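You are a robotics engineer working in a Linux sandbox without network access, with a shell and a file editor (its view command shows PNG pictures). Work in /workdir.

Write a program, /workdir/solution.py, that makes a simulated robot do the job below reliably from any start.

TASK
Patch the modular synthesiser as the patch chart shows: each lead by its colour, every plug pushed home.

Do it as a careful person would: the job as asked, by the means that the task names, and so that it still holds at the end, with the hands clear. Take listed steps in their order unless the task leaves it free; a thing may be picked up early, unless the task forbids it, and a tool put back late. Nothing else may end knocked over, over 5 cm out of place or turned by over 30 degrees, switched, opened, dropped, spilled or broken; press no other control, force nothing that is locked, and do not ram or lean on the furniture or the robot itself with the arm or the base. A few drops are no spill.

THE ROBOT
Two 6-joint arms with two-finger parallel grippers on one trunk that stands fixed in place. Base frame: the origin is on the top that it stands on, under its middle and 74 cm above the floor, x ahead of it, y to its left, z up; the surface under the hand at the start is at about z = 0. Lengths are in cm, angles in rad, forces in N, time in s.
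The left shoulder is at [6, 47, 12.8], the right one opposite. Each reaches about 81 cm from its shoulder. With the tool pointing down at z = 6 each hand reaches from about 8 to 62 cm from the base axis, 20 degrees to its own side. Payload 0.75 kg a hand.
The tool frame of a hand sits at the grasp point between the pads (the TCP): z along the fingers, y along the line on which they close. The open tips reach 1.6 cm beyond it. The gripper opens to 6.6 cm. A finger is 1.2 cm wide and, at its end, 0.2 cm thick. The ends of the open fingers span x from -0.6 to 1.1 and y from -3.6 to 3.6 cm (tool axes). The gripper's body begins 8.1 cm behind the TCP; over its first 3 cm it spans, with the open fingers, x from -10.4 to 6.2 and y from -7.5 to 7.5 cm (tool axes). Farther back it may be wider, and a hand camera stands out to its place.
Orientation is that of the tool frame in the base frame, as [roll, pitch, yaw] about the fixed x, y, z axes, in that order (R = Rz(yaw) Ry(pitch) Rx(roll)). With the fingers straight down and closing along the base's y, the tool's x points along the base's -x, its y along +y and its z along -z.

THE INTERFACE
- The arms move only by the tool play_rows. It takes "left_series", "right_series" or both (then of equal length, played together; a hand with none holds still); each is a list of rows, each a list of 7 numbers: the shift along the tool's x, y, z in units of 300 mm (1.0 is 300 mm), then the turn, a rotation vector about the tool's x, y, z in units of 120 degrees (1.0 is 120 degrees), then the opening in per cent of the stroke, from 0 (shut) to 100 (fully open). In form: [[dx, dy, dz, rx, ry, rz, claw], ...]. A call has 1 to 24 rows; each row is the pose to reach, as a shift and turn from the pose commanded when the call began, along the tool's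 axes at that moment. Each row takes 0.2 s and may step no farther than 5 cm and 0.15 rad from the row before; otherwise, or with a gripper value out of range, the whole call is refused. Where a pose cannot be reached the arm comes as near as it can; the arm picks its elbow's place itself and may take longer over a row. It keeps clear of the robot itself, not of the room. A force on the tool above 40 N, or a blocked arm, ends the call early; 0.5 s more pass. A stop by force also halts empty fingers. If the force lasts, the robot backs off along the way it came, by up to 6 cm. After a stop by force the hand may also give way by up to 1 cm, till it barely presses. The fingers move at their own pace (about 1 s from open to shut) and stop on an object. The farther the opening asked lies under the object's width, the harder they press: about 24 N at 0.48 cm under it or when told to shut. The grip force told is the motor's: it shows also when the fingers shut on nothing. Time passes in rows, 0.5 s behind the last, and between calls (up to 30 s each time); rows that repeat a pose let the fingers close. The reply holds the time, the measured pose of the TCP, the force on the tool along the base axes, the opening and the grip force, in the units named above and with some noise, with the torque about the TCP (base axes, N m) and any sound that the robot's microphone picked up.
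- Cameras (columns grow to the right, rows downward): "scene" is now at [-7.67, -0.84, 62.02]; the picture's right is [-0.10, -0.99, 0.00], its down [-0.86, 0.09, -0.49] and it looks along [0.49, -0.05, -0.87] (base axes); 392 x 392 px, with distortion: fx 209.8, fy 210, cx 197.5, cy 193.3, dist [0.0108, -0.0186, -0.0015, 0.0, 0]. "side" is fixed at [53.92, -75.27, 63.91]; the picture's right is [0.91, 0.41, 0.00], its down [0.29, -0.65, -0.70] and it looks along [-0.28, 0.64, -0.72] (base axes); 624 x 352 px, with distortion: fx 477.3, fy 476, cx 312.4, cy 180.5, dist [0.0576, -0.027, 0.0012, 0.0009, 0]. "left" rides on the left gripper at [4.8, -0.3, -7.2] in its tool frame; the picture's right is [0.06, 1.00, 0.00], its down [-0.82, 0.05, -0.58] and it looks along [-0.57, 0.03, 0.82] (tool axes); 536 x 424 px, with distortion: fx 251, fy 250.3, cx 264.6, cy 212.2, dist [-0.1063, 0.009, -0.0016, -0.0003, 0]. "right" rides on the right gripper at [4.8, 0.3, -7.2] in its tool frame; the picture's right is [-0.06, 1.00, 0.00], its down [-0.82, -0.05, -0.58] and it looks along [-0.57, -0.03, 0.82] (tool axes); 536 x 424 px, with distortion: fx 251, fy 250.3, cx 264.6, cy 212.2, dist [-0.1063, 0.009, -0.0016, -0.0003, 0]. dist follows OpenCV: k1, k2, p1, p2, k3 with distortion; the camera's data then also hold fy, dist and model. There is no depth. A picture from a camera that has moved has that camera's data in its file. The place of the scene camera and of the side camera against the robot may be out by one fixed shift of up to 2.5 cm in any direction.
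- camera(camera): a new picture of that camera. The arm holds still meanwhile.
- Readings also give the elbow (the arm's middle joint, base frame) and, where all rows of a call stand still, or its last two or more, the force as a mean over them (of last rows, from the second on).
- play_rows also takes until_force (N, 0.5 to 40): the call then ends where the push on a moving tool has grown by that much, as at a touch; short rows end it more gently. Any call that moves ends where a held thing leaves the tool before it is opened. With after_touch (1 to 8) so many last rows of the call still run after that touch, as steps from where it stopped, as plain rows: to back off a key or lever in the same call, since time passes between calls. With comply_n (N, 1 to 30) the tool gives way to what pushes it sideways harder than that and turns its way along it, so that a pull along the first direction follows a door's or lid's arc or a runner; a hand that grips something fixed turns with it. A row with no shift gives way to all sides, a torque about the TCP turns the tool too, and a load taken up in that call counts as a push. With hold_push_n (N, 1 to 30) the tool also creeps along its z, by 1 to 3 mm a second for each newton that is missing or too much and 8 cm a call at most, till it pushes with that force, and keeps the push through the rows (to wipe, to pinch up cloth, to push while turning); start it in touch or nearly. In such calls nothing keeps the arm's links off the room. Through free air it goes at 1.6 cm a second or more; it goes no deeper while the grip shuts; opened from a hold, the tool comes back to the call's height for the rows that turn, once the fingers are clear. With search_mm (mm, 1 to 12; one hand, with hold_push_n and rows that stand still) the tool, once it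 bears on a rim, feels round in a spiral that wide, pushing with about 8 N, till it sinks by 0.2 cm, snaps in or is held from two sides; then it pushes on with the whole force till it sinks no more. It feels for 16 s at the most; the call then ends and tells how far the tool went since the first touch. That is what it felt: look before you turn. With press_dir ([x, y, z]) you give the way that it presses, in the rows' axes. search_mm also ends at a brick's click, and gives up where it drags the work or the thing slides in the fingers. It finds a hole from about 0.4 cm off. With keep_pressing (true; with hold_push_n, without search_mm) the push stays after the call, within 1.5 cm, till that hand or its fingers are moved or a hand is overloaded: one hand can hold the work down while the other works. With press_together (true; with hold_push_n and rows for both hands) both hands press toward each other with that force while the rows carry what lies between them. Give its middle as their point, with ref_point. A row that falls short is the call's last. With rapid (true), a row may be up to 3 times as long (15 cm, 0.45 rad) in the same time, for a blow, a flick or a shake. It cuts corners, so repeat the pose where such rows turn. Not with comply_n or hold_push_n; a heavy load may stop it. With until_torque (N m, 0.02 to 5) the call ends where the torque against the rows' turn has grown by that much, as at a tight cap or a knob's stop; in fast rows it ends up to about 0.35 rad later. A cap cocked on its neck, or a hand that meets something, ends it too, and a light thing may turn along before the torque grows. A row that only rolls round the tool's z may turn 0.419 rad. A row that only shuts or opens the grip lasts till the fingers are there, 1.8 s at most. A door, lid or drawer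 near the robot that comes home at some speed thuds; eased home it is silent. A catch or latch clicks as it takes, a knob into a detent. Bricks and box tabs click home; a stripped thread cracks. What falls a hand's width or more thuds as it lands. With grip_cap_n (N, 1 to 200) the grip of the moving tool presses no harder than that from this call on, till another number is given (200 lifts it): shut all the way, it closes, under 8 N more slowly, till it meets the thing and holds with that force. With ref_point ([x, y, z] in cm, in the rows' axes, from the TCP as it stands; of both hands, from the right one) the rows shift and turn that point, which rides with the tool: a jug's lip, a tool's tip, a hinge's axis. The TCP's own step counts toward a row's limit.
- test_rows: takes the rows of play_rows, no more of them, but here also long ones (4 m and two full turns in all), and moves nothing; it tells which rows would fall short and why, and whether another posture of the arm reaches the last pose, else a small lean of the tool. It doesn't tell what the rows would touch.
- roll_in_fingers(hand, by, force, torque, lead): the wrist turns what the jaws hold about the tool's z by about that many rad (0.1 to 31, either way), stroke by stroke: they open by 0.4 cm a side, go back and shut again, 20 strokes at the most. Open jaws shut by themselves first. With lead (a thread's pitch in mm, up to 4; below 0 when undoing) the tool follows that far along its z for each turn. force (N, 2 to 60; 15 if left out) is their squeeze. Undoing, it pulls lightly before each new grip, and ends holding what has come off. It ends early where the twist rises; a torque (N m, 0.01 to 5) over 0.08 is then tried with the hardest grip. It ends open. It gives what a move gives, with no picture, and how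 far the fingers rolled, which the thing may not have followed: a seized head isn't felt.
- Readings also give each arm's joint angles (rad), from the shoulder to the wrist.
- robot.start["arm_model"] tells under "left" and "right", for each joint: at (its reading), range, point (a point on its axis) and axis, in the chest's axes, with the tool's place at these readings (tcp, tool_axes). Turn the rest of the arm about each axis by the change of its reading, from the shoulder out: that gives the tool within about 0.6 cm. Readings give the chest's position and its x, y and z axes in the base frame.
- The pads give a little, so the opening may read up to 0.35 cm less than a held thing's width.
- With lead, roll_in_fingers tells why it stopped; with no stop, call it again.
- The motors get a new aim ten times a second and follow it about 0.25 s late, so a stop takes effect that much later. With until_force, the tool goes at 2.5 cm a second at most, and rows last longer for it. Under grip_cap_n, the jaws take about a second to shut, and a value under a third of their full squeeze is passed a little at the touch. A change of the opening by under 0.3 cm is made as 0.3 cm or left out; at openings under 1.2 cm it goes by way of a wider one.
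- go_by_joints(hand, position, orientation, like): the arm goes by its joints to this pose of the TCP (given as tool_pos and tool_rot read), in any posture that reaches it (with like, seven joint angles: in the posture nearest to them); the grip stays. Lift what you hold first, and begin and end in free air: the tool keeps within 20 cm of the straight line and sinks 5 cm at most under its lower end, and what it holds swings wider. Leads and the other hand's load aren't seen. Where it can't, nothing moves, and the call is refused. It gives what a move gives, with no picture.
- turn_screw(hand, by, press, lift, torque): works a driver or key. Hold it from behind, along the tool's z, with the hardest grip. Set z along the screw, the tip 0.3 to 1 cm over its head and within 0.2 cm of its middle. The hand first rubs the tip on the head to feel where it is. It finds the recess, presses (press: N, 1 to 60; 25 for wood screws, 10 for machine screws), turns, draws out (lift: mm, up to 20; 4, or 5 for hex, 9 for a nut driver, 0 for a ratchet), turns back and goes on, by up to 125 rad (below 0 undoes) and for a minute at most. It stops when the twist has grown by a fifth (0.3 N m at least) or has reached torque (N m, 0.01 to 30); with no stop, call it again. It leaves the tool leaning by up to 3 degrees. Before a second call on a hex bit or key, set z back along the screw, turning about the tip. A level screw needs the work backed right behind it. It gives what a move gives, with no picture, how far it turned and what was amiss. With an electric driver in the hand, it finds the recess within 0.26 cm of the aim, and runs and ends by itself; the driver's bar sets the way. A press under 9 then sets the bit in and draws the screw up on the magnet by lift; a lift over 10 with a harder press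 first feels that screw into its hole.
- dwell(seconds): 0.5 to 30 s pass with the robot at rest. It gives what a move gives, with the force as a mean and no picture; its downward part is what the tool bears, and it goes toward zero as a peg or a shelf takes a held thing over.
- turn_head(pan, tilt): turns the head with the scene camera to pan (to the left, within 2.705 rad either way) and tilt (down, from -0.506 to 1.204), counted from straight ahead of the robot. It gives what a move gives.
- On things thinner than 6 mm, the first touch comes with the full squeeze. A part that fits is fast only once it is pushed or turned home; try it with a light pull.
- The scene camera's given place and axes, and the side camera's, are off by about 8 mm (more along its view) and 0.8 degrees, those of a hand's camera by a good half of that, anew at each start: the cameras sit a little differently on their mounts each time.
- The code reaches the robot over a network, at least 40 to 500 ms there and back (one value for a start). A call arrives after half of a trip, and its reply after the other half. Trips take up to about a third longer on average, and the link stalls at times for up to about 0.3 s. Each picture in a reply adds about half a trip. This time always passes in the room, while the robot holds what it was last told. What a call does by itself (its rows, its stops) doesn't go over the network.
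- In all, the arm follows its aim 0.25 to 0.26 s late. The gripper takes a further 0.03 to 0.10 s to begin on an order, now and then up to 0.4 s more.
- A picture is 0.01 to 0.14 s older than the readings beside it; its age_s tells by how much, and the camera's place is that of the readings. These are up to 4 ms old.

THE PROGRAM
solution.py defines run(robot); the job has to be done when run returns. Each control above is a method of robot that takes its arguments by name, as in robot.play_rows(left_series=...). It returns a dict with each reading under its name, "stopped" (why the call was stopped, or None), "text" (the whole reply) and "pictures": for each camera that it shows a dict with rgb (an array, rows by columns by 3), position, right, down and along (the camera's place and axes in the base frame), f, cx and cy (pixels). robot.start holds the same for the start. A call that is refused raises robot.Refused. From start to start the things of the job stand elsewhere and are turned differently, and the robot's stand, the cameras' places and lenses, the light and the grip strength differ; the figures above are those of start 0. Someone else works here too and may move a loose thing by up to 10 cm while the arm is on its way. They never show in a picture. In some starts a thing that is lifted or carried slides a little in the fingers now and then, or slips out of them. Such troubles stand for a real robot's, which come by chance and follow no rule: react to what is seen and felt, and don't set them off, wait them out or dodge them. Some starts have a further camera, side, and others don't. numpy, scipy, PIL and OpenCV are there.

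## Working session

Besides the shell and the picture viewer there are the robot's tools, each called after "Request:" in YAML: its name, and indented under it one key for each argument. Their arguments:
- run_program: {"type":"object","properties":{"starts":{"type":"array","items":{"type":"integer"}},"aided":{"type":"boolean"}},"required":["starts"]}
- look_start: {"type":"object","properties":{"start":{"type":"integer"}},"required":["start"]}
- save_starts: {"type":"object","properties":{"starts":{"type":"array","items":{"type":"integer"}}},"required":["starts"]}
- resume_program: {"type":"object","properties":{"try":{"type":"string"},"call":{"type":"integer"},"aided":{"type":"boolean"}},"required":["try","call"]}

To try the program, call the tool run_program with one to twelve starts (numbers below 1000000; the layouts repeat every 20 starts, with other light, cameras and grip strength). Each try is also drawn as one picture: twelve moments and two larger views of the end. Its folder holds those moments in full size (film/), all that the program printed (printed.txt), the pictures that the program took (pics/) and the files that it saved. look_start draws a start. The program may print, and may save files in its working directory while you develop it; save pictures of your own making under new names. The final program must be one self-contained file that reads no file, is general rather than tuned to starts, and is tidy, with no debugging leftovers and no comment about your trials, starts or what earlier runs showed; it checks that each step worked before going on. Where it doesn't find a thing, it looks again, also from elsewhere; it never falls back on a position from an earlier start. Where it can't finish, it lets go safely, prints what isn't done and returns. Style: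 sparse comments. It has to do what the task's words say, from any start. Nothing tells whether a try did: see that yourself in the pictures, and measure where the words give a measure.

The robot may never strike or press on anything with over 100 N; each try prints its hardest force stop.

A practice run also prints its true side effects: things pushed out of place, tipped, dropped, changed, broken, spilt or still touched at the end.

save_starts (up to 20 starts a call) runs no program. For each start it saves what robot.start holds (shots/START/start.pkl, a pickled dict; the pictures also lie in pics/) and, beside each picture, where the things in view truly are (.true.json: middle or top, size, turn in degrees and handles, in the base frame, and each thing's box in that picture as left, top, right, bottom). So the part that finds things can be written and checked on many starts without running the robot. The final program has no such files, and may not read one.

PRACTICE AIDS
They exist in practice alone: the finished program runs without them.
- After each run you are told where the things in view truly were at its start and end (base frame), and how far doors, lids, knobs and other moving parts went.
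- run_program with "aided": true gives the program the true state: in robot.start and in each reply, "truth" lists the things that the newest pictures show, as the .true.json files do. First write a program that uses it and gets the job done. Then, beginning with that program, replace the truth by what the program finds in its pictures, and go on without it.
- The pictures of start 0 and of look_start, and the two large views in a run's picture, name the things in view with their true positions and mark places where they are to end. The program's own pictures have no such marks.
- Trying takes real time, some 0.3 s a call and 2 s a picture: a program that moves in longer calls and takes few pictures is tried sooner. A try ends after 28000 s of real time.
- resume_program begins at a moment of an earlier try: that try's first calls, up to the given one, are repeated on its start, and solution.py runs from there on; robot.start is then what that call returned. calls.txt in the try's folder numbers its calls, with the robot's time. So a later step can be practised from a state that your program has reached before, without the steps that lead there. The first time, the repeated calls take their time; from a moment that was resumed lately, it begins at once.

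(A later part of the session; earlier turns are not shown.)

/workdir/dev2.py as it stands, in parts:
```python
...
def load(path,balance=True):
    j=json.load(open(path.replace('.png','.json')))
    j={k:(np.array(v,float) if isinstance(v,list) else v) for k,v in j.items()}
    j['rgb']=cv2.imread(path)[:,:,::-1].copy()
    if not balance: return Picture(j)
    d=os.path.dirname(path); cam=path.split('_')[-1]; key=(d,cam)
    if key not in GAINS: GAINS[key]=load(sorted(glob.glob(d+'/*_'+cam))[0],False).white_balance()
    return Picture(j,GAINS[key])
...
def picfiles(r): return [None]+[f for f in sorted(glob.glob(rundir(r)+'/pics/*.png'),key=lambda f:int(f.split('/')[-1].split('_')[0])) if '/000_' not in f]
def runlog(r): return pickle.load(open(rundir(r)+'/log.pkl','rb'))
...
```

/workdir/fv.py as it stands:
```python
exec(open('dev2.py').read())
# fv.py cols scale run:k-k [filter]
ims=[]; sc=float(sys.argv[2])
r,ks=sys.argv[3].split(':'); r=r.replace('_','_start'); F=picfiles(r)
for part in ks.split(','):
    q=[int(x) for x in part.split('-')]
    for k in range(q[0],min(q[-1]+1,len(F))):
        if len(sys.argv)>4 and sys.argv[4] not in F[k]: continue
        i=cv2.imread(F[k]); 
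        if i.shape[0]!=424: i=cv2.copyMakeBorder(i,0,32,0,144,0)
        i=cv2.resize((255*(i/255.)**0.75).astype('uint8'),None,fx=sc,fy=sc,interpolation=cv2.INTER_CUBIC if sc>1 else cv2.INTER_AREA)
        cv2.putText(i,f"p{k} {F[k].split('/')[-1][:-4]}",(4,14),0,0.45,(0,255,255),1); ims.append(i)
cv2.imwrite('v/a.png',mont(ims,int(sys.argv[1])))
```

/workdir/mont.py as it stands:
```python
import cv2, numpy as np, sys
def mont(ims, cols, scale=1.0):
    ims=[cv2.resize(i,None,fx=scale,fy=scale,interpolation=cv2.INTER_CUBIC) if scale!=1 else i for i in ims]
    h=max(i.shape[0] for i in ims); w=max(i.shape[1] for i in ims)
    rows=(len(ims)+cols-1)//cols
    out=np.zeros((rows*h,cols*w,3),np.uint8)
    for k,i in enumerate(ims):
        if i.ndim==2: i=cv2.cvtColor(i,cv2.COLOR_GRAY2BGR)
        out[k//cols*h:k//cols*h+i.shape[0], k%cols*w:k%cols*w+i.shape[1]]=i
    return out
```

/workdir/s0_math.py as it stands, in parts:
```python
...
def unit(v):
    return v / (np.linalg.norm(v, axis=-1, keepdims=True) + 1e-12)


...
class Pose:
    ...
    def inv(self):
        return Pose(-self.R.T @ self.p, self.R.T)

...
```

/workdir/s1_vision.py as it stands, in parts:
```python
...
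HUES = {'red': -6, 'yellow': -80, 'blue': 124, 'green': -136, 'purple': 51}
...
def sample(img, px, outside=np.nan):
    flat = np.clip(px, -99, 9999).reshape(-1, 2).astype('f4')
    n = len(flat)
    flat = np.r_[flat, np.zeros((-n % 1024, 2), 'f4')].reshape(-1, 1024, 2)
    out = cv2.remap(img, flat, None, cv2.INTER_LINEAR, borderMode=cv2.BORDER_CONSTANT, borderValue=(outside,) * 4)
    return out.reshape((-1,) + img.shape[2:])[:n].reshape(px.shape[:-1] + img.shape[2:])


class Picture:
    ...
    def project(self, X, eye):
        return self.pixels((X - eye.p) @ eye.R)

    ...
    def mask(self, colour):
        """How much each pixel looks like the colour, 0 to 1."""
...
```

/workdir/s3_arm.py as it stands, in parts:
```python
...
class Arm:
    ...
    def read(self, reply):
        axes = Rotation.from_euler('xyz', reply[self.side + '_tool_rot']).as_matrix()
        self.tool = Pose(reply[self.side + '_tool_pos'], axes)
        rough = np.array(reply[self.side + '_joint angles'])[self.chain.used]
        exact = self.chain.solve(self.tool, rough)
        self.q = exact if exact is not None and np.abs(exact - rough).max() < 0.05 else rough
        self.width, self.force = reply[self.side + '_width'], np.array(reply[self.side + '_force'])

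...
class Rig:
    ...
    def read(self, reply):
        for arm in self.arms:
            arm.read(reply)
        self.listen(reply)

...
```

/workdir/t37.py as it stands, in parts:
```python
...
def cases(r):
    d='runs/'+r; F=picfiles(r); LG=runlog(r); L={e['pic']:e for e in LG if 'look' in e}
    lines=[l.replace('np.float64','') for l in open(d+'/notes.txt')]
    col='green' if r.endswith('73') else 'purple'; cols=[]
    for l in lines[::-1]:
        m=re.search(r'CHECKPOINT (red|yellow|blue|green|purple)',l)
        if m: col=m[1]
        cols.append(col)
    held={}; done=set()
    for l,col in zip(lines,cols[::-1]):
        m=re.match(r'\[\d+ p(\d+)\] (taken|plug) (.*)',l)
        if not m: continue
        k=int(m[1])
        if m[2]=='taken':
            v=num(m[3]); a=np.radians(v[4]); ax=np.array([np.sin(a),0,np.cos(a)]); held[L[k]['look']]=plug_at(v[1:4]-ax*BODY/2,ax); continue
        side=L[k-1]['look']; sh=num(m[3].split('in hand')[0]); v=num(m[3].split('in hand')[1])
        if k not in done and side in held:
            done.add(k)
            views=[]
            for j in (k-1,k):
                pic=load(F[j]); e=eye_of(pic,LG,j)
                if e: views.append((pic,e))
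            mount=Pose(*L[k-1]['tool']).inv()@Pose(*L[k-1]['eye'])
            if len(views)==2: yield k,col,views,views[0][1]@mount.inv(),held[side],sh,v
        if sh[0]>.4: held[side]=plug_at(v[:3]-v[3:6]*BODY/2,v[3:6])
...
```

```bash
cd /workdir && sed -n 1,400p runs/031_start89/notes.txt | sed 's/np.float64//g; s/  */ /g; s/\[ /[/g' | grep -B24 -A8 'NO SNAP' | cut -c1-230 | head -90
```

```text
[255 p81] take 0.45 0.01 8.54
[257 p82] hanging 0.36 [19.63 -0.97 21.1 ] [-0.05 -0.26 -0.97] 0.9 [([20.6, -6.1, 36.4], 33), ([18.6, -0.6, 20.9], 12)]
[258 p82] taken 0.84 [1.46 0. 2.23] 49.84
[258 p82] CHECKPOINT blue t 415.2
[258 p82] watch [-4.9 6.08 12.54] -90.41 35.0
[262 p82] CHECKPOINT over (3, 0) t 425.8
[263 p83] panel right 350 0.87 [34.36 -4.92 4.48]
[264 p84] panel left 333 0.95 [34.29 -3.49 4.62]
[264 p84] plug [(0.7987031550143587), (0.6)] in hand [2.03 -0.02 1.77] [0.76 -0.01 0.65] face [2.95 -2.48 4.52] axis [0.01 0.07] [([31.8, -6.8, 10.6], 5), ([40.6, -1.9, 16.4], 17)]
[267 p84] lowered [0.12 0.04 0.03]
[268 p85] panel right 258 0.8 [34.52 -4.82 4.76]
[269 p86] panel left 253 0.75 [34.29 -3.48 4.62]
[269 p86] plug [(0.8463043325181228), (0.5207218999069891)] in hand [2.03 -0. 1.78] [0.77 -0. 0.64] face [2.47 0.27 1.85] axis [0.01 -0.02] [([34.7, -6.5, 8.0], 1), ([40.6, -1.9, 16.2], 18)]
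[269 p86] HOVER [-0.06 0.14 0.45] 1.34 angle 50.35
[270 p86] push [0.11 -0.11 0.05] [0.3 -0.2 3. ] 0.84
[271 p86] push [0.1 -0.05 -0.04] [-0.9 -0.4 4.7] 0.84
[272 p86] push [0.09 -0.01 -0.05] [-3.3 -3.8 9.7] 0.84
[273 p86] stir [0.14 0.03 -0.08] [1. -2.4 7.3] 0.84
[274 p86] push [0.09 0. -0.1 ] [0.8 -3. 9.8] 0.84
[275 p86] stir [-0.06 -0.02 -0.14] [-0.6 -4.1 11.3] 0.84
[276 p86] push [-0.04 0. -0.15] [-2.6 -2.8 15.5] 0.84
[278 p87] panel right 255 0.78 [34.56 -4.84 4.75]
[279 p88] panel left 248 0.74 [34.29 -3.48 4.64]
[279 p88] plug [(0.7125702993509723), (0.56)] in hand [1.94 -0.03 1.78] [0.74 -0.02 0.68] face [2.54 0.27 1.36] axis [0.01 0.03] [([34.6, -6.5, 7.5], 4), ([40.5, -1.9, 16.0], 18)]
[279 p88] NO SNAP [0.01 0.21 -0.04]
[281 p89] panel right 272 0.86 [34.42 -4.74 4.75]
[282 p90] panel left 286 0.83 [34.29 -3.49 4.65]
[282 p90] plug [(0.7406921273088214), (0.5229441842956442)] in hand [1.93 -0.07 1.79] [0.74 -0.04 0.68] face [2.42 0.38 3.43] axis [0.02 0.04] [([34.8, -6.3, 9.6], 4), ([40.5, -1.9, 15.9], 18)]
[285 p90] lowered [0. 0.02 0.08]
[286 p91] panel right 285 0.85 [34.51 -4.75 4.8 ]
[287 p92] panel left 264 0.78 [34.31 -3.5 4.63]
[287 p92] plug [(0.719566085737871), (0.5104528145282304)] in hand [1.94 -0.02 1.78] [0.73 -0.02 0.68] face [2.51 0.06 1.97] axis [-0.02 -0. ] [([34.5, -6.5, 8.1], 2), ([40.5, -1.9, 15.9], 18)]
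[287 p92] HOVER [-0.06 0.06 0.57] 1.12 angle 47.12
--
[371 p115] hanging 0.36 [19.21 -0.14 21.65] [-0.15 0.08 -0.99] 0.9 [([18.7, 0.0, 21.3], 8), ([19.9, 5.8, 36.9], 32)]
[371 p115] take 3.11 0.01 7.09
[373 p116] hanging 0.36 [19.14 -0.13 21.68] [-0.16 0.08 -0.98] 0.86 [([18.7, 0.0, 21.3], 8), ([19.9, 5.8, 36.9], 32)]
[374 p116] taken 0.78 [1.97 0. 2.1 ] 51.53
[374 p116] CHECKPOINT green t 592.2
[374 p116] watch [-6.3 4.6 12.54] -75.4 35.0
[378 p116] CHECKPOINT over (4, 0) t 602.6
[379 p117] panel right 335 0.89 [34.46 -4.94 4.52]
[380 p118] panel left 211 0.92 [34.36 -3.47 4.64]
[380 p118] plug [(0.8216607353410371), (0.5216513720764131)] in hand [2.07 -0. 1.85] [0.75 0. 0.66] face [7.92 -2.3 4.4 ] axis [-0.01 0.07] [([31.8, -11.8, 10.5], 5), ([39.0, -5.4, 16.0], 15)]
[383 p118] lowered [0.05 0.01 0.01]
[384 p119] panel right 251 0.81 [34.63 -4.8 4.79]
[385 p120] panel left 172 0.76 [34.38 -3.47 4.65]
[385 p120] plug [(0.8003583128027596), (0.46)] in hand [2.09 -0.02 1.81] [0.76 -0. 0.65] face [7.72 0.1 1.73] axis [0.02 -0.02] [([34.3, -11.6, 7.9], 0), ([38.9, -5.4, 15.9], 15)]
[385 p120] HOVER [0.12 -0.03 0.33] 1.39 angle 49.31
[386 p120] push [-0.06 -0.16 -0.03] [-0.9 -1.7 1.4] 0.78
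[387 p120] push [0.1 0.11 -0.04] [-1.1 0.3 4.7] 0.78
[388 p120] push [0.09 0.11 -0.05] [0.9 0.5 6. ] 0.78
[389 p120] push [0.01 0.12 -0.07] [0.2 -0.4 9.1] 0.78
[390 p120] stir [-0.12 0.09 -0.09] [-1. -1.3 9.6] 0.78
[391 p120] push [-0.09 0.07 -0.1 ] [-1.3 -0.1 14.5] 0.78
[393 p121] panel right 248 0.8 [34.63 -4.8 4.79]
[394 p122] panel left 171 0.78 [34.38 -3.48 4.63]
[394 p122] plug [(0.78), (0.48)] in hand [1.99 -0.02 1.86] [0.71 -0. 0.7 ] face [7.35 0.33 1.52] axis [-0.03 0.05] [([34.5, -11.3, 7.6], 6), ([38.9, -5.4, 15.7], 15)]
[394 p122] NO SNAP [-0.31 0.3 0.12]
[396 p123] panel right 263 0.88 [34.53 -4.73 4.8 ]
[397 p124] panel left 206 0.91 [34.39 -3.48 4.62]
[397 p124] plug [(0.8466839532194665), (0.42)] in hand [1.99 -0.01 1.88] [0.71 -0. 0.71] face [7.27 0.42 3.66] axis [-0.03 0.06] [([34.6, -11.2, 9.8], 6), ([38.9, -5.4, 15.7], 15)]
[400 p124] lowered [-0.06 0.08 0.15]
[401 p125] panel right 260 0.84 [34.54 -4.68 4.86]
[402 p126] panel left 189 0.79 [34.37 -3.48 4.61]
[402 p126] plug [(0.9213720726885827), (0.44004988759077773)] in hand [1.99 -0.02 1.88] [0.7 -0. 0.72] face [7.77 0.08 2.05] axis [-0. 0.02] [([34.3, -11.7, 8.2], 2), ([38.9, -5.4, 15.6], 15)]
[402 p126] HOVER [-0. 0.15 0.65] 0.9 angle 44.13
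```

```bash
cd /workdir && cat > t41.py <<'EOF'
import re,glob,sys,numpy as np,pickle
np.set_printoptions(precision=2,suppress=True,linewidth=220)
def nums(s): return [float(x) for x in re.findall(r'-?\d+\.\d*(?:e-?\d+)?|-?\d+',s)]
rows=[]
for d in sorted(sum([glob.glob(f'runs/{r}_*') for r in sys.argv[1:]],[])):
    L=[l.replace('np.float64','') for l in open(d+'/notes.txt')]
    log=pickle.load(open(d+'/log.pkl','rb'))
    force={e['call']:e['force'][2] for e in log if 'force' in e}
    i=0
    while i<len(L):
        if 'HOVER' in L[i] and ('] push' in L[i+1]):
            call=int(L[i][1:].split()[0]); rest=[force[c] for c in range(call,call-4,-1) if c in force][0]
            h=nums(L[i].split('HOVER')[1]); j=i+1; seq=[]; snap=False
            while '] push' in L[j] or '] stir' in L[j] or 'TEXT' in L[j]:
                if 'TEXT' in L[j]: snap|='snap' in L[j]
                else:
                    v=nums(L[j].split(']',1)[1]); seq.append(('stir' in L[j],v[0],v[1],-v[2],v[5]-rest))
                j+=1
            rows.append((d[5:],call,h,seq,snap)); i=j
        else: i+=1
print(len(rows),'pushes',sum(r[4] for r in rows),'snapped')
for ok in (True,False):
    H=np.array([r[2][:3] for r in rows if r[4]==ok]); print(ok,'hover mean',H.mean(0),'sd',H.std(0))
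clean=0
for d,c,h,seq,snap in rows:
    pre=[]
    for s in seq:
        if s[3]>=0.45: break
        pre.append(s)
    if any(s[0] for s in pre) or not snap:
        print(d,c,'OK ' if snap else 'MISS',np.array(h[:2]),' '.join(f"{'S' if s[0] else ''}{s[3]:.2f}/{s[4]:.0f}" for s in seq[:len(pre)+1]))
    else: clean+=1
print(clean,'clean')
EOF
python3 t41.py 030 031
```

```text
251 pushes 227 snapped
True hover mean [-0.01  0.05  0.58] sd [0.09 0.09 0.15]
False hover mean [-0.    0.02  0.58] sd [0.07 0.09 0.18]
030_start57 86 MISS [ 0.04 -0.04] -0.17/-1 0.12/0 0.15/3 0.16/5 S0.17/7 0.17/8 S0.20/9 0.20/12
030_start57 410 MISS [-0.04 -0.08] -0.28/-0 0.09/-1 0.31/2 0.46/3
030_start58 178 MISS [ 0.03 -0.01] -0.02/-2 0.03/1 0.04/3 0.05/6 S0.09/7 0.08/9 S0.17/9 0.18/12
030_start58 197 OK  [-0.11  0.13] -0.42/1 -0.12/2 0.08/1 0.05/6 S0.09/3 0.47/3
030_start67 279 MISS [ 0.13 -0.07] -0.12/-1 0.15/-1 0.17/5 S0.38/-1 0.39/1 0.50/3
030_start70 360 OK  [-0.07  0.16] -0.35/1 -0.00/0 0.09/6 S0.36/3 0.39/5 S0.82/0
030_start70 545 MISS [-0.04  0.08] -0.36/0 0.03/1 0.06/4 0.07/8 S0.10/7 0.14/10 S0.32/10 0.35/12
030_start72 176 MISS [-0.05  0.02] -0.18/-0 0.03/2 0.03/1 0.03/5 S0.04/4 0.04/9 S0.05/8 0.04/10 S0.06/11 0.06/14
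030_start72 317 MISS [-0.04  0.13] -0.20/0 0.06/0 0.04/2 0.04/5 S0.04/7 0.04/7 S0.07/9 0.10/10 S0.13/11 0.13/14
030_start73 66 OK  [ 0.07 -0.05] -0.30/1 0.14/-0 0.10/4 S0.41/2 0.46/2
030_start73 490 MISS [0.01 0.  ] -0.22/-1 0.06/-1 0.26/2 0.27/5 S0.29/4 0.26/6 S0.30/8 0.32/12
030_start73 629 MISS [0.05 0.15] -0.45/1 -0.16/1 -0.00/0 0.24/1 0.25/6 S0.26/5 0.25/8 S0.28/9 0.29/12
030_start75 73 OK  [-0.03  0.1 ] -0.24/0 -0.00/2 0.01/5 S0.38/2 0.41/6 S0.73/2
030_start76 173 MISS [-0.1  -0.05] -0.64/0 -0.30/0 -0.04/0 0.03/1 0.04/5 S0.05/3 0.05/8 S0.04/9 0.05/11 S0.07/12
030_start81 307 MISS [0.01 0.12] -0.13/1 0.03/3 0.04/4 S0.05/6 0.06/8 S0.10/7 0.12/12
030_start81 429 OK  [-0.05 -0.  ] -0.15/-1 0.07/2 0.09/5 S0.41/-1 0.48/5
030_start81 460 MISS [0.05 0.07] -0.83/1 -0.47/1 -0.22/-1 0.12/-0 0.09/1 0.12/3 0.14/7 S0.26/10 0.29/11
031_start84 296 MISS [-0.06  0.14] -0.49/0 -0.19/0 0.09/0 0.12/4 0.13/8 S0.13/7 0.12/9 S0.15/9 0.15/13
031_start87 168 OK  [-0.03  0.04] -0.19/1 0.10/1 0.10/5 S0.44/1 0.59/1
031_start87 295 MISS [-0.1  -0.11] 0.01/-1 0.11/-0 0.26/-0 0.46/4
031_start87 390 MISS [-0.07 -0.07] -0.24/0 -0.02/-0 0.06/4 S0.08/3 0.09/8 S0.10/6 0.11/9 S0.18/9 0.19/14
031_start88 304 MISS [0.03 0.15] -0.25/-0 0.03/-0 0.03/3 0.03/6 S0.07/7 0.07/10 S0.09/8 0.09/13
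031_start88 426 OK  [0.09 0.06] -0.17/0 0.05/2 0.04/6 S0.36/2 0.75/0
031_start89 269 MISS [-0.06  0.14] -0.05/0 0.04/2 0.05/7 S0.08/5 0.10/7 S0.14/9 0.15/13
031_start89 385 MISS [ 0.12 -0.03] 0.03/-1 0.04/2 0.05/4 0.07/7 S0.09/7 0.10/12
031_start89 426 MISS [-0.13  0.07] 0.06/-0 -0.10/0 0.04/3 0.05/3 0.06/8 S0.09/9 0.09/11 S0.15/12
031_start89 445 OK  [-0.02  0.16] -0.23/0 -0.10/1 0.10/1 0.16/5 S0.42/4 0.53/7
031_start89 533 MISS [ 0.15 -0.  ] -0.31/-2 -0.23/-0 0.02/-0 0.02/3 0.00/7 S0.02/7 0.05/8 S0.09/10 0.09/14
031_start89 576 OK  [ 0.05 -0.04] -0.13/-0 0.08/2 0.12/8 S0.42/-0 0.77/0
031_start91 410 OK  [ 0.17 -0.07] -0.13/-1 0.10/1 0.12/2 0.14/5 S0.42/2 0.42/5 S0.77/3
031_start92 239 OK  [0.14 0.14] -0.40/-1 -0.11/0 0.13/2 0.16/6 S0.44/2 0.50/7
031_start92 554 MISS [ 0.04 -0.04] -0.17/-1 0.25/-0 0.19/3 0.20/4 S0.21/5 0.24/7 S0.30/11 0.30/13
031_start93 537 MISS [0.04 0.12] -0.22/-0 0.09/-0 0.07/2 0.07/5 S0.12/6 0.11/8 S0.16/9 0.18/12
031_start95 173 MISS [0.   0.04] -0.18/2 -0.02/2 0.08/5 S0.09/4 0.08/7 S0.10/6 0.11/10 S0.13/8 0.14/12
031_start96 392 MISS [-0.1  -0.16] -0.57/1 -0.34/1 -0.10/1 0.09/3 0.11/7 S0.11/6 0.11/7 S0.12/6 0.12/10 S0.16/12
216 clean
```

```bash
cd /workdir && cat > t42.py <<'EOF'
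import re,glob,sys,numpy as np,pickle
np.set_printoptions(precision=3,suppress=True,linewidth=220)
def nums(s): return [float(x) for x in re.findall(r'-?\d+\.\d*(?:e-?\d+)?|-?\d+',s)]
R=[]
for d in sorted(sum([glob.glob(f'runs/{r}_*') for r in sys.argv[1:]],[])):
    L=[l.replace('np.float64','') for l in open(d+'/notes.txt')]
    log=pickle.load(open(d+'/log.pkl','rb'))
    looks={e['pic']:e for e in log if 'look' in e}
    plays={e['call']:e for e in log if 'force' in e}
    for i,l in enumerate(L):
        if 'HOVER' in l and '] push' in L[i+1]:
            pk=int(l.split()[1][1:-1]); call=int(l[1:].split()[0])
            pl=[x for x in L[i-4:i] if '] plug ' in x][-1]
            face=np.array(nums(pl.split('face')[1].split('axis')[0])); ax=np.array(nums(pl.split('axis')[1].split(']')[0]))
            h=np.array(nums(l.split('HOVER')[1])[:3]); tip=face[:2]+1.4*ax; jack=tip-h[:2]
            mid=face[:2]-1.3*ax-jack
            j=i+1; seq=[]; snap=False; stir=False
            while '] push' in L[j] or '] stir' in L[j] or 'TEXT' in L[j]:
                if 'TEXT' in L[j]: snap|='snap' in L[j]
                else:
                    v=nums(L[j].split(']',1)[1]); seq.append(v[:3]); stir|=('stir' in L[j] and -v[2]<.45)
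                j+=1
            seq=np.array(seq); first=seq[np.argmax(-seq[:,2]>-0.02)]
            side=plays[call+1]['side']
            T=[t for t in looks[pk-1]['truth']+looks[pk]['truth'] if t['name'].endswith('plug')]
            syn=[t for t in looks[pk]['truth']+looks[pk-1]['truth'] if 'synthesiser' in t['name']]
            if not syn: continue
            s=syn[0]; a=np.radians(s['turn'] if 'turn' in s else s['turned']); Rz=np.array([[np.cos(a),-np.sin(a)],[np.sin(a),np.cos(a)]])
            J=np.array(s['centre'][:2])+Rz@jack
            t=min(T,key=lambda t:np.linalg.norm(np.array(t['centre'])-[*J,8]))
            c=np.array(t['centre'])
            later=[u for k in range(pk+1,pk+12) if k in looks for u in looks[k]['truth'] if u['name']==t['name'] and u['centre'][2]<6.2 and np.linalg.norm(np.array(u['centre'][:2])-c[:2])<1]
            if not later: continue
            true=Rz.T@(c[:2]-np.array(later[0]['centre'][:2]))
            R.append((side=='left',snap and not stir,*(true-mid),*(Rz.T@first[:2]),*h[:2],*ax,t['tilt'],round(jack[1])))
R=np.array(R,float); print(len(R))
for name,m in (('all',R[:,0]>-1),('left',R[:,0]==1),('right',R[:,0]==0),('clean',R[:,1]==1),('rim',R[:,1]==0),('rim left',(R[:,1]==0)&(R[:,0]==1)),('rim right',(R[:,1]==0)&(R[:,0]==0)),('row0',R[:,-1]==0),('row1',R[:,-1]!=0)):
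    print(f'{name:10s}',m.sum(),'err',R[m,2:4].mean(0),R[m,2:4].std(0),'drift',R[m,4:6].mean(0),R[m,4:6].std(0),'hover',R[m,6:8].mean(0),'axis',R[m,8:10].mean(0),'tilt',R[m,10].mean().round(2),'clean',R[m,1].mean().round(2))
print(R[R[:,1]==0][:,[0,2,3,4,5,6,7,8,9,10,11]].round(2))
EOF
python3 - <<'EOF'
import pickle
log=pickle.load(open('/workdir/runs/031_start89/log.pkl','rb'))
print([e for e in log if 'look' in e][40]['truth'][-2:])
EOF
python3 t42.py 030 031
```

```text
[{'name': 'purple plug', 'centre': [50.2, 15.8, 0.5], 'size': [1.0, 1.0, 5.0], 'yaw': 83.0, 'tilt': 90, 'foot_top_z': [0.0, 1.0]}, {'name': 'modular synthesiser', 'centre': [34.5, -3.9, 3.1], 'size': [32.9, 14.4, 6.2], 'yaw': -92.0, 'tilt': 0, 'foot_top_z': [0.0, 6.2]}]Traceback (most recent call last):
  File "/workdir/t42.py", line 28, in <module>
    s=syn[0]; a=np.radians(s['turn'] if 'turn' in s else s['turned']); Rz=np.array([[np.cos(a),-np.sin(a)],[np.sin(a),np.cos(a)]])
                                                         ~^^^^^^^^^^
KeyError: 'turned'
```

```bash
cd /workdir && sed -i "s/s\['turn'\] if 'turn' in s else s\['turned'\]/s['yaw']/" t42.py && python3 t42.py 030 031
```

```text
251
all        251 err [ 0.014 -0.046] [0.058 0.058] drift [-0.003  0.016] [0.085 0.066] hover [-0.005  0.052] axis [ 0.001 -0.002] tilt 1.33 clean 0.86
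left       120 err [-0.005 -0.048] [0.055 0.055] drift [-0.049  0.01 ] [0.073 0.064] hover [0.004 0.063] axis [-0.001  0.001] tilt 1.25 clean 0.9
right      131 err [ 0.032 -0.045] [0.055 0.061] drift [0.04  0.021] [0.071 0.067] hover [-0.013  0.042] axis [ 0.002 -0.004] tilt 1.4 clean 0.82
clean      216 err [ 0.015 -0.048] [0.059 0.057] drift [-0.003  0.01 ] [0.085 0.062] hover [-0.007  0.055] axis [ 0. -0.] tilt 1.35 clean 1.0
rim        35 err [ 0.012 -0.034] [0.052 0.065] drift [-0.003  0.054] [0.085 0.073] hover [0.003 0.034] axis [ 0.003 -0.012] tilt 1.17 clean 0.0
rim left   12 err [ 0.014 -0.063] [0.045 0.067] drift [-0.085  0.022] [0.069 0.072] hover [0.002 0.059] axis [-0.008 -0.01 ] tilt 1.5 clean 0.0
rim right  23 err [ 0.011 -0.019] [0.055 0.058] drift [0.04  0.071] [0.056 0.067] hover [0.004 0.021] axis [ 0.008 -0.013] tilt 1.0 clean 0.0
row0       134 err [ 0.028 -0.041] [0.055 0.061] drift [0.023 0.014] [0.081 0.072] hover [-0.011  0.046] axis [ 0.001 -0.003] tilt 1.38 clean 0.83
row1       117 err [-0.001 -0.052] [0.058 0.053] drift [-0.033  0.018] [0.078 0.058] hover [0.002 0.058] axis [-0. -0.] tilt 1.26 clean 0.9
[[ 1.   -0.02 -0.04 -0.11 -0.01  0.04 -0.04 -0.03 -0.03  3.    0.  ]
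 [ 0.    0.07  0.03  0.12  0.06 -0.04 -0.08  0.01 -0.02  0.    0.  ]
 [ 0.    0.07  0.05  0.02  0.05  0.03 -0.01 -0.   -0.02  2.    0.  ]
 [ 0.    0.01 -0.03  0.1   0.09 -0.11  0.13  0.   -0.    2.    0.  ]
 [ 0.   -0.01  0.04  0.05 -0.04  0.13 -0.07  0.01 -0.02  0.    0.  ]
 [ 1.    0.05 -0.06 -0.02  0.1  -0.07  0.16 -0.01  0.    1.   -4.  ]
 [ 1.    0.02 -0.01 -0.07  0.15 -0.04  0.08 -0.01 -0.01  1.   -4.  ]
 [ 0.   -0.03 -0.05  0.06  0.18 -0.05  0.02  0.02 -0.03  1.    0.  ]
 [ 1.    0.04 -0.08 -0.14 -0.06 -0.04  0.13 -0.02 -0.03  2.   -4.  ]
 [ 1.    0.04 -0.09 -0.07  0.    0.07 -0.05  0.   -0.02  1.    0.  ]
 [ 0.    0.09  0.03  0.03  0.1   0.01  0.   -0.   -0.    1.    0.  ]
 [ 0.   -0.05 -0.11 -0.05 -0.05  0.05  0.15  0.01 -0.02  1.    0.  ]
 [ 1.    0.05  0.05 -0.01  0.07 -0.03  0.1  -0.    0.02  1.    0.  ]
 [ 0.   -0.06 -0.06  0.01  0.2  -0.1  -0.05  0.01 -0.01  0.    0.  ]
 [ 0.    0.05  0.04  0.05  0.18  0.01  0.12  0.   -0.02  0.    0.  ]
 [ 0.    0.08  0.04  0.02  0.07 -0.05 -0.    0.02 -0.02  0.    0.  ]
 [ 1.   -0.07 -0.03 -0.08  0.05  0.05  0.07  0.   -0.02  2.   -4.  ]
 [ 0.    0.06  0.06  0.05  0.13 -0.06  0.14  0.01 -0.    1.    0.  ]
 [ 0.    0.06 -0.04  0.02  0.04 -0.03  0.04  0.01 -0.    1.    0.  ]
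 [ 1.    0.03 -0.11 -0.22 -0.11 -0.1  -0.11 -0.01  0.    1.   -4.  ]
 [ 0.    0.03 -0.11 -0.13  0.08 -0.07 -0.07  0.01 -0.02  1.    0.  ]
 [ 0.   -0.03  0.05  0.07  0.09  0.03  0.15 -0.    0.    2.    0.  ]
 [ 0.    0.06 -0.06  0.01  0.03  0.09  0.06  0.02 -0.    1.    0.  ]
 [ 0.    0.08  0.01  0.05  0.1  -0.06  0.14  0.01 -0.02  1.    0.  ]
 [ 0.   -0.06 -0.12  0.16 -0.05  0.12 -0.03  0.02 -0.02  0.    0.  ]
 [ 1.    0.07  0.03 -0.18  0.05 -0.13  0.07 -0.02 -0.    1.   -4.  ]
 [ 1.    0.02 -0.13  0.04 -0.07 -0.02  0.16  0.    0.01  2.   -4.  ]
 [ 1.   -0.08 -0.1  -0.08  0.08  0.15 -0.   -0.01 -0.04  2.   -4.  ]
 [ 0.    0.   -0.04  0.04  0.05  0.05 -0.04  0.02 -0.03  1.   -4.  ]
 [ 0.   -0.08 -0.09  0.06 -0.    0.17 -0.07  0.   -0.02  0.    0.  ]
 [ 1.    0.02 -0.19 -0.08  0.01  0.14  0.14  0.01  0.    1.   -4.  ]
 [ 0.   -0.03  0.05  0.03  0.03  0.04 -0.04  0.02 -0.03  0.   -4.  ]
 [ 0.   -0.06 -0.02  0.08  0.06  0.04  0.12  0.    0.    1.   -4.  ]
 [ 0.   -0.07 -0.07 -0.02  0.07  0.    0.04  0.01 -0.02  1.    0.  ]
 [ 0.    0.04 -0.04  0.08  0.14 -0.1  -0.16 -0.02  0.01  6.    0.  ]]
```

```bash
cd /workdir && python3 fv.py 4 0.68 033_214:149,170,172,174,176,182,192,194,196,198,206,208,212,216,220,224,228,232,236,240
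```

```text
(no output)
```

View /workdir/v/a.png

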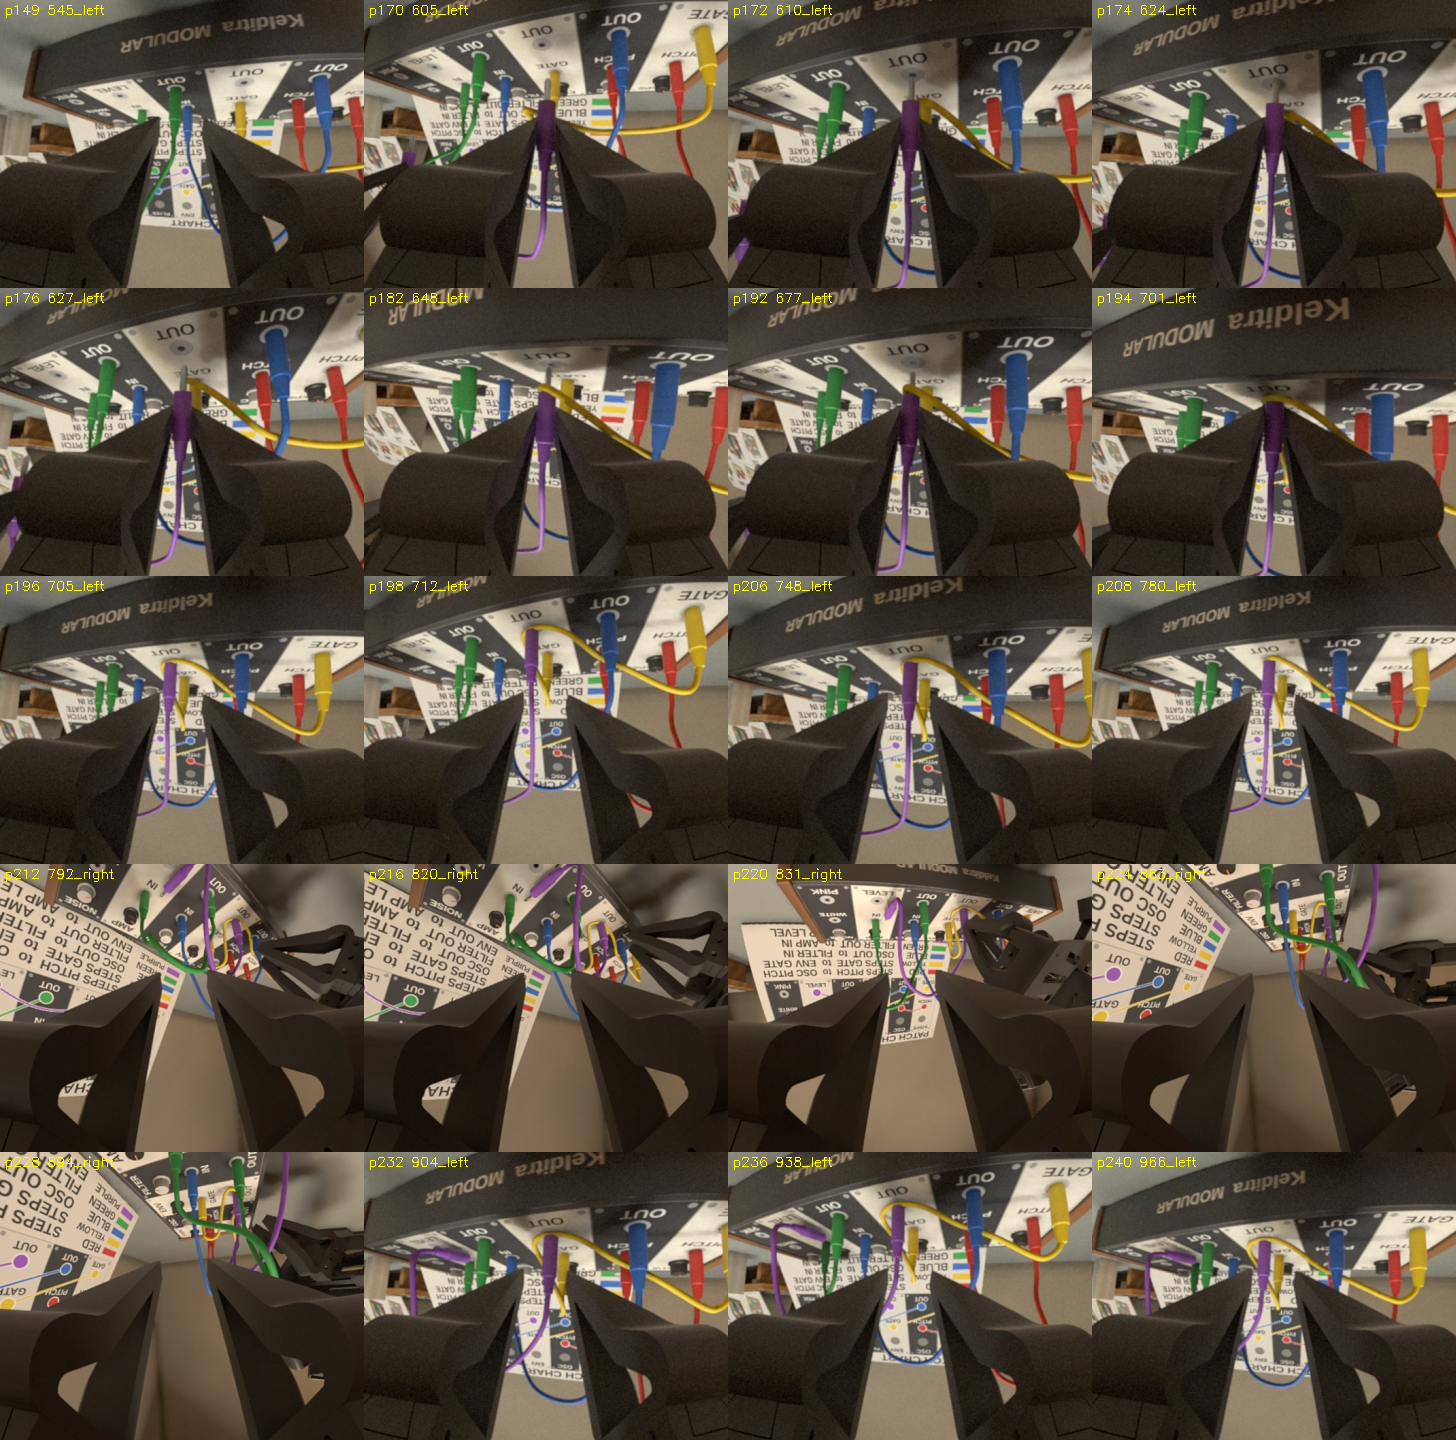

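```bash
cd /workdir && python3 fv.py 7 0.38 033_203:316-323,340-343,350-427 | head; python3 - <<'EOF'
exec(open('/workdir/dev2.py').read())
F=picfiles('033_start203')
print([(k,F[k].split('/')[-1][:-4]) for k in range(362,424)])
EOF
python3 fv.py 7 0.38 033_203:363-425
```

```text
[(362, '1189_left'), (363, '1196_scene'), (364, '1198_scene'), (365, '1200_right'), (366, '1202_right'), (367, '1204_right'), (368, '1211_left'), (369, '1213_left'), (370, '1215_left'), (371, '1217_left'), (372, '1219_left'), (373, '1221_left'), (374, '1223_left'), (375, '1225_left'), (376, '1227_left'), (377, '1229_left'), (378, '1231_left'), (379, '1233_left'), (380, '1235_left'), (381, '1237_left'), (382, '1239_left'), (383, '1241_left'), (384, '1243_left'), (385, '1245_left'), (386, '1247_left'), (387, '1249_left'), (388, '1251_left'), (389, '1253_left'), (390, '1256_left'), (391, '1258_left'), (392, '1260_left'), (393, '1267_right'), (394, '1269_right'), (395, '1271_right'), (396, '1273_right'), (397, '1275_right'), (398, '1277_right'), (399, '1279_right'), (400, '1281_right'), (401, '1283_right'), (402, '1289_right'), (403, '1290_left'), (404, '1294_right'), (405, '1295_left'), (406, '1299_right'), (407, '1300_left'), (408, '1314_right'), (409, '1319_left'), (410, '1320_right'), (411, '1324_right'), (412, '1325_left'), (413, '1327_right'), (414, '1328_left'), (415, '1347_left'), (416, '1349_left'), (417, '1351_left'), (418, '1353_left'), (419, '1355_left'), (420, '1357_left'), (421, '1363_right'), (422, '1377_scene'), (423, '1379_scene')]
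```

View /workdir/v/a.png

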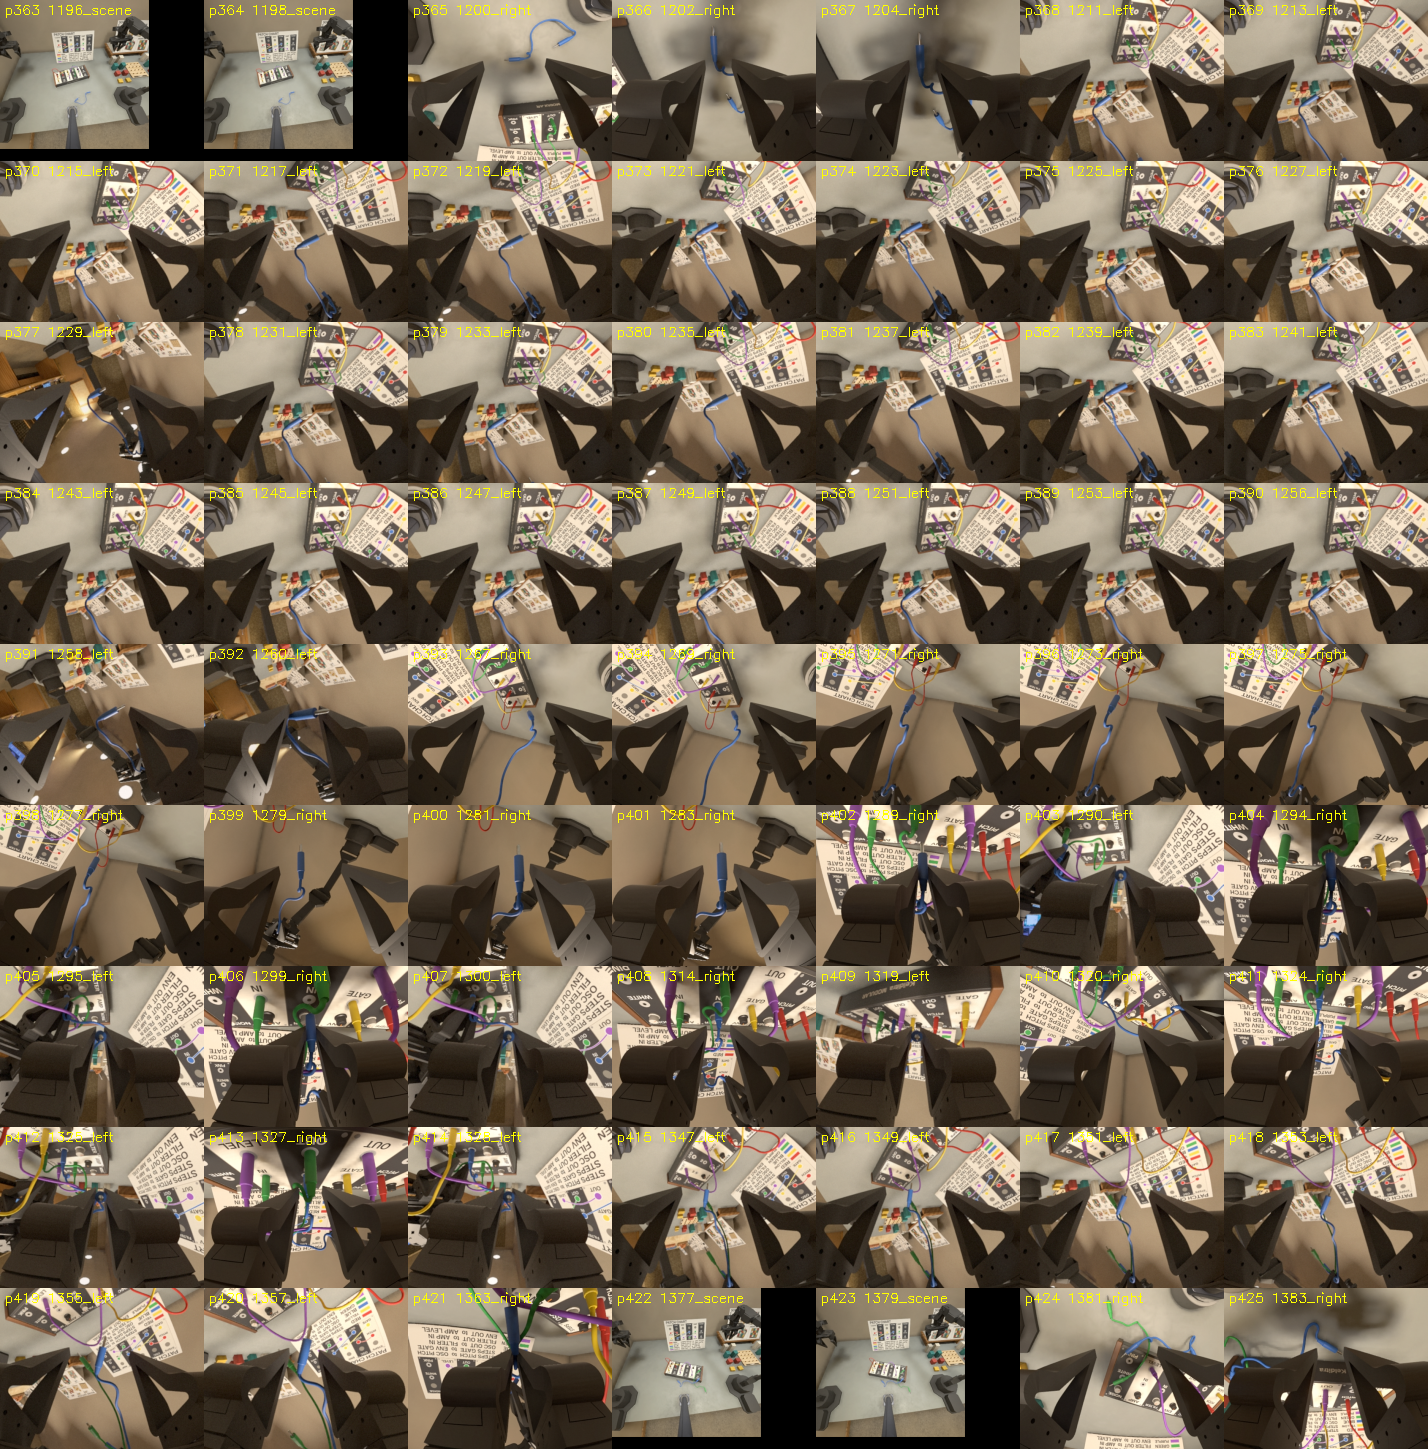

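```bash
cd /workdir && cat t38.py; cat > t43.py <<'EOF'
exec(open('dev2.py').read())
import re
def nums(s): return [float(x) for x in re.findall(r'-?\d+\.\d*(?:e-?\d+)?|-?\d+',s)]
cases=[]
for d in sorted(glob.glob('runs/030_*')+glob.glob('runs/031_*')):
    r=d[5:]; F=picfiles(r); looks={e['pic']:e for e in runlog(r) if 'look' in e}; colour='red'; last={}
    order=iter(['red','yellow','blue','green','purple'])
    for l in open(d+'/notes.txt'):
        l=l.replace('np.float64','')
        if 'CHECKPOINT' in l and l.split()[3] in HUES: colour=l.split()[3]
        if '] plug ' in l:
            k=int(l.split()[1][1:-1])-1
            sh=nums(l.split('plug')[1].split('in hand')[0]); v=nums(l.split('in hand')[1].split('face')[0])
            e=looks[k]; eye=Pose(*e['tool']).inv()@Pose(*e['eye'])
            last[k]=dict(file=F[k],colour=colour,eye=(eye.p,eye.R),p=v[:3],axis=v[3:],shares=sh)
    cases+=last.values()
pickle.dump(cases,open('held.pkl','wb')); print(len(cases))
H={c:[] for c in HUES}
for c in cases[::2]:
    if c['shares'][0]<0.4: continue
    pic=load(c['file']); eye=Pose(*c['eye']); a=unit(np.array(c['axis'])); side=unit(np.cross(a,eye.p-c['p']))
    P=np.array([c['p']+a*z+side*y for z in np.linspace(-2.4,-.3,12) for y in (-.36,-.18,0,.18,.36)])
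    px=pic.project(P,eye); ch=sample(pic.chroma,px); 
    H[c['colour']].append(np.c_[np.degrees(np.arctan2(ch[:,1],ch[:,0])),np.linalg.norm(ch,axis=1),sample(pic.rgb,px).max(1),sample(pic.mask(c['colour']),px)])
for c in H:
    A=np.concatenate(H[c]); A[:,0]=(A[:,0]-HUES[c]+180)%360-180
    for lo,hi in ((0,20),(20,35),(35,60),(60,300)):
        B=A[(A[:,2]>=lo)&(A[:,2]<hi)]
        if len(B)>20: print(c,lo,hi,len(B),'hue off',np.percentile(B[:,0],[2,10,50,90,98]).round(),'vivid',np.percentile(B[:,1],[2,10,50]).round(2),'mask',B[:,3].mean().round(2))
for c in HUES: print(c,np.percentile([x['shares'][0] for x in cases if x['colour']==c],[1,5,25,50]).round(2))
EOF
python3 t43.py
```

```text
exec(open('t37.py').read().split("if __name__")[0])
ims=[]
for a in sys.argv[1:]:
    r,ks=a.split(':'); r=r.replace('_','_start'); ks=[int(k) for k in ks.split(',')]
    for k,col,views,tool,held,sh,v in cases(r):
        if k not in ks: continue
        plug,shares=fit_plug(col,views,tool@held,0.25,0.1,floor=0.1)
        for (pic,eye),s in zip(views,shares):
            px=pic.project(silhouette(plug.p,plug.R[:,2],eye)[0],eye); ctr=px.mean(0); m=pic.mask(col)
            x0,y0=int(np.clip(ctr[0]-30,0,476)),int(np.clip(ctr[1]-75,0,274))
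            A=(255*(pic.data['rgb'][y0:y0+150,x0:x0+60,::-1]/255.)**.6).astype('u1'); B=(np.dstack([m,m,np.maximum(m,.5*pic.screened(col))])[y0:y0+150,x0:x0+60]*255).astype('u1')
            i=cv2.resize(np.hstack([A,B]),None,fx=3,fy=3,interpolation=cv2.INTER_CUBIC)
            dots(i,px-[x0,y0],3,(0,255,255),1); dots(i,px-[x0-60,y0],3,(255,0,255),1.3)
            cv2.putText(i,f'{r[-2:]}:{k} {s:.2f}',(4,16),0,0.55,(0,0,255),1); ims.append(i)
cv2.imwrite('v/a.png',mont(ims,4))
668
red 0 20 90 hue off [-3. -1.  3.  7.  9.] vivid [0.4  0.5  0.68] mask 1.0
red 20 35 416 hue off [-5. -3.  1.  4.  6.] vivid [0.59 0.7  0.88] mask 1.0
red 35 60 1361 hue off [-7. -5. -2.  1.  3.] vivid [0.78 0.87 1.01] mask 1.0
red 60 300 2153 hue off [-9. -6. -3. -0.  2.] vivid [0.77 0.9  1.08] mask 1.0
yellow 0 20 76 hue off [16. 18. 29. 40. 44.] vivid [0.34 0.38 0.51] mask 0.14
yellow 20 35 374 hue off [ 5.  8. 15. 22. 29.] vivid [0.53 0.59 0.75] mask 0.83
yellow 35 60 947 hue off [-1.  2.  6. 11. 15.] vivid [0.74 0.86 1.02] mask 0.99
yellow 60 300 2683 hue off [-2.  0.  4.  7. 10.] vivid [0.84 1.   1.18] mask 0.99
blue 0 20 352 hue off [-31. -22. -10.  -1.   5.] vivid [0.11 0.21 0.36] mask 0.78
blue 20 35 1067 hue off [-19. -12.  -5.   2.   6.] vivid [0.3  0.37 0.47] mask 0.98
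blue 35 60 2261 hue off [-18. -11.  -4.   2.   6.] vivid [0.31 0.4  0.51] mask 0.98
blue 60 300 340 hue off [-16. -10.  -1.   6.   9.] vivid [0.4  0.47 0.66] mask 0.99
green 0 20 421 hue off [-2.  1.  5. 12. 19.] vivid [0.25 0.47 0.73] mask 0.97
green 20 35 1260 hue off [-3.  0.  5. 10. 16.] vivid [0.59 0.69 0.86] mask 1.0
green 35 60 2251 hue off [-3. -0.  5.  8. 11.] vivid [0.61 0.71 0.84] mask 1.0
green 60 300 208 hue off [-6. -3.  5. 11. 15.] vivid [0.54 0.67 0.78] mask 1.0
purple 0 20 165 hue off [-24. -17.  -8.  -1.   4.] vivid [0.3  0.45 0.67] mask 0.93
purple 20 35 798 hue off [-14. -10.  -4.   2.   4.] vivid [0.58 0.68 0.81] mask 0.99
purple 35 60 2291 hue off [-11.  -9.  -4.   2.   5.] vivid [0.63 0.71 0.81] mask 0.99
purple 60 300 286 hue off [-12.  -6.   2.   5.   6.] vivid [0.67 0.74 0.9 ] mask 0.99
red [0.45 0.51 0.61 0.7 ]
yellow [0.41 0.51 0.62 0.7 ]
blue [0.32 0.42 0.57 0.69]
green [0.31 0.52 0.69 0.74]
purple [0.46 0.5  0.65 0.73]
```

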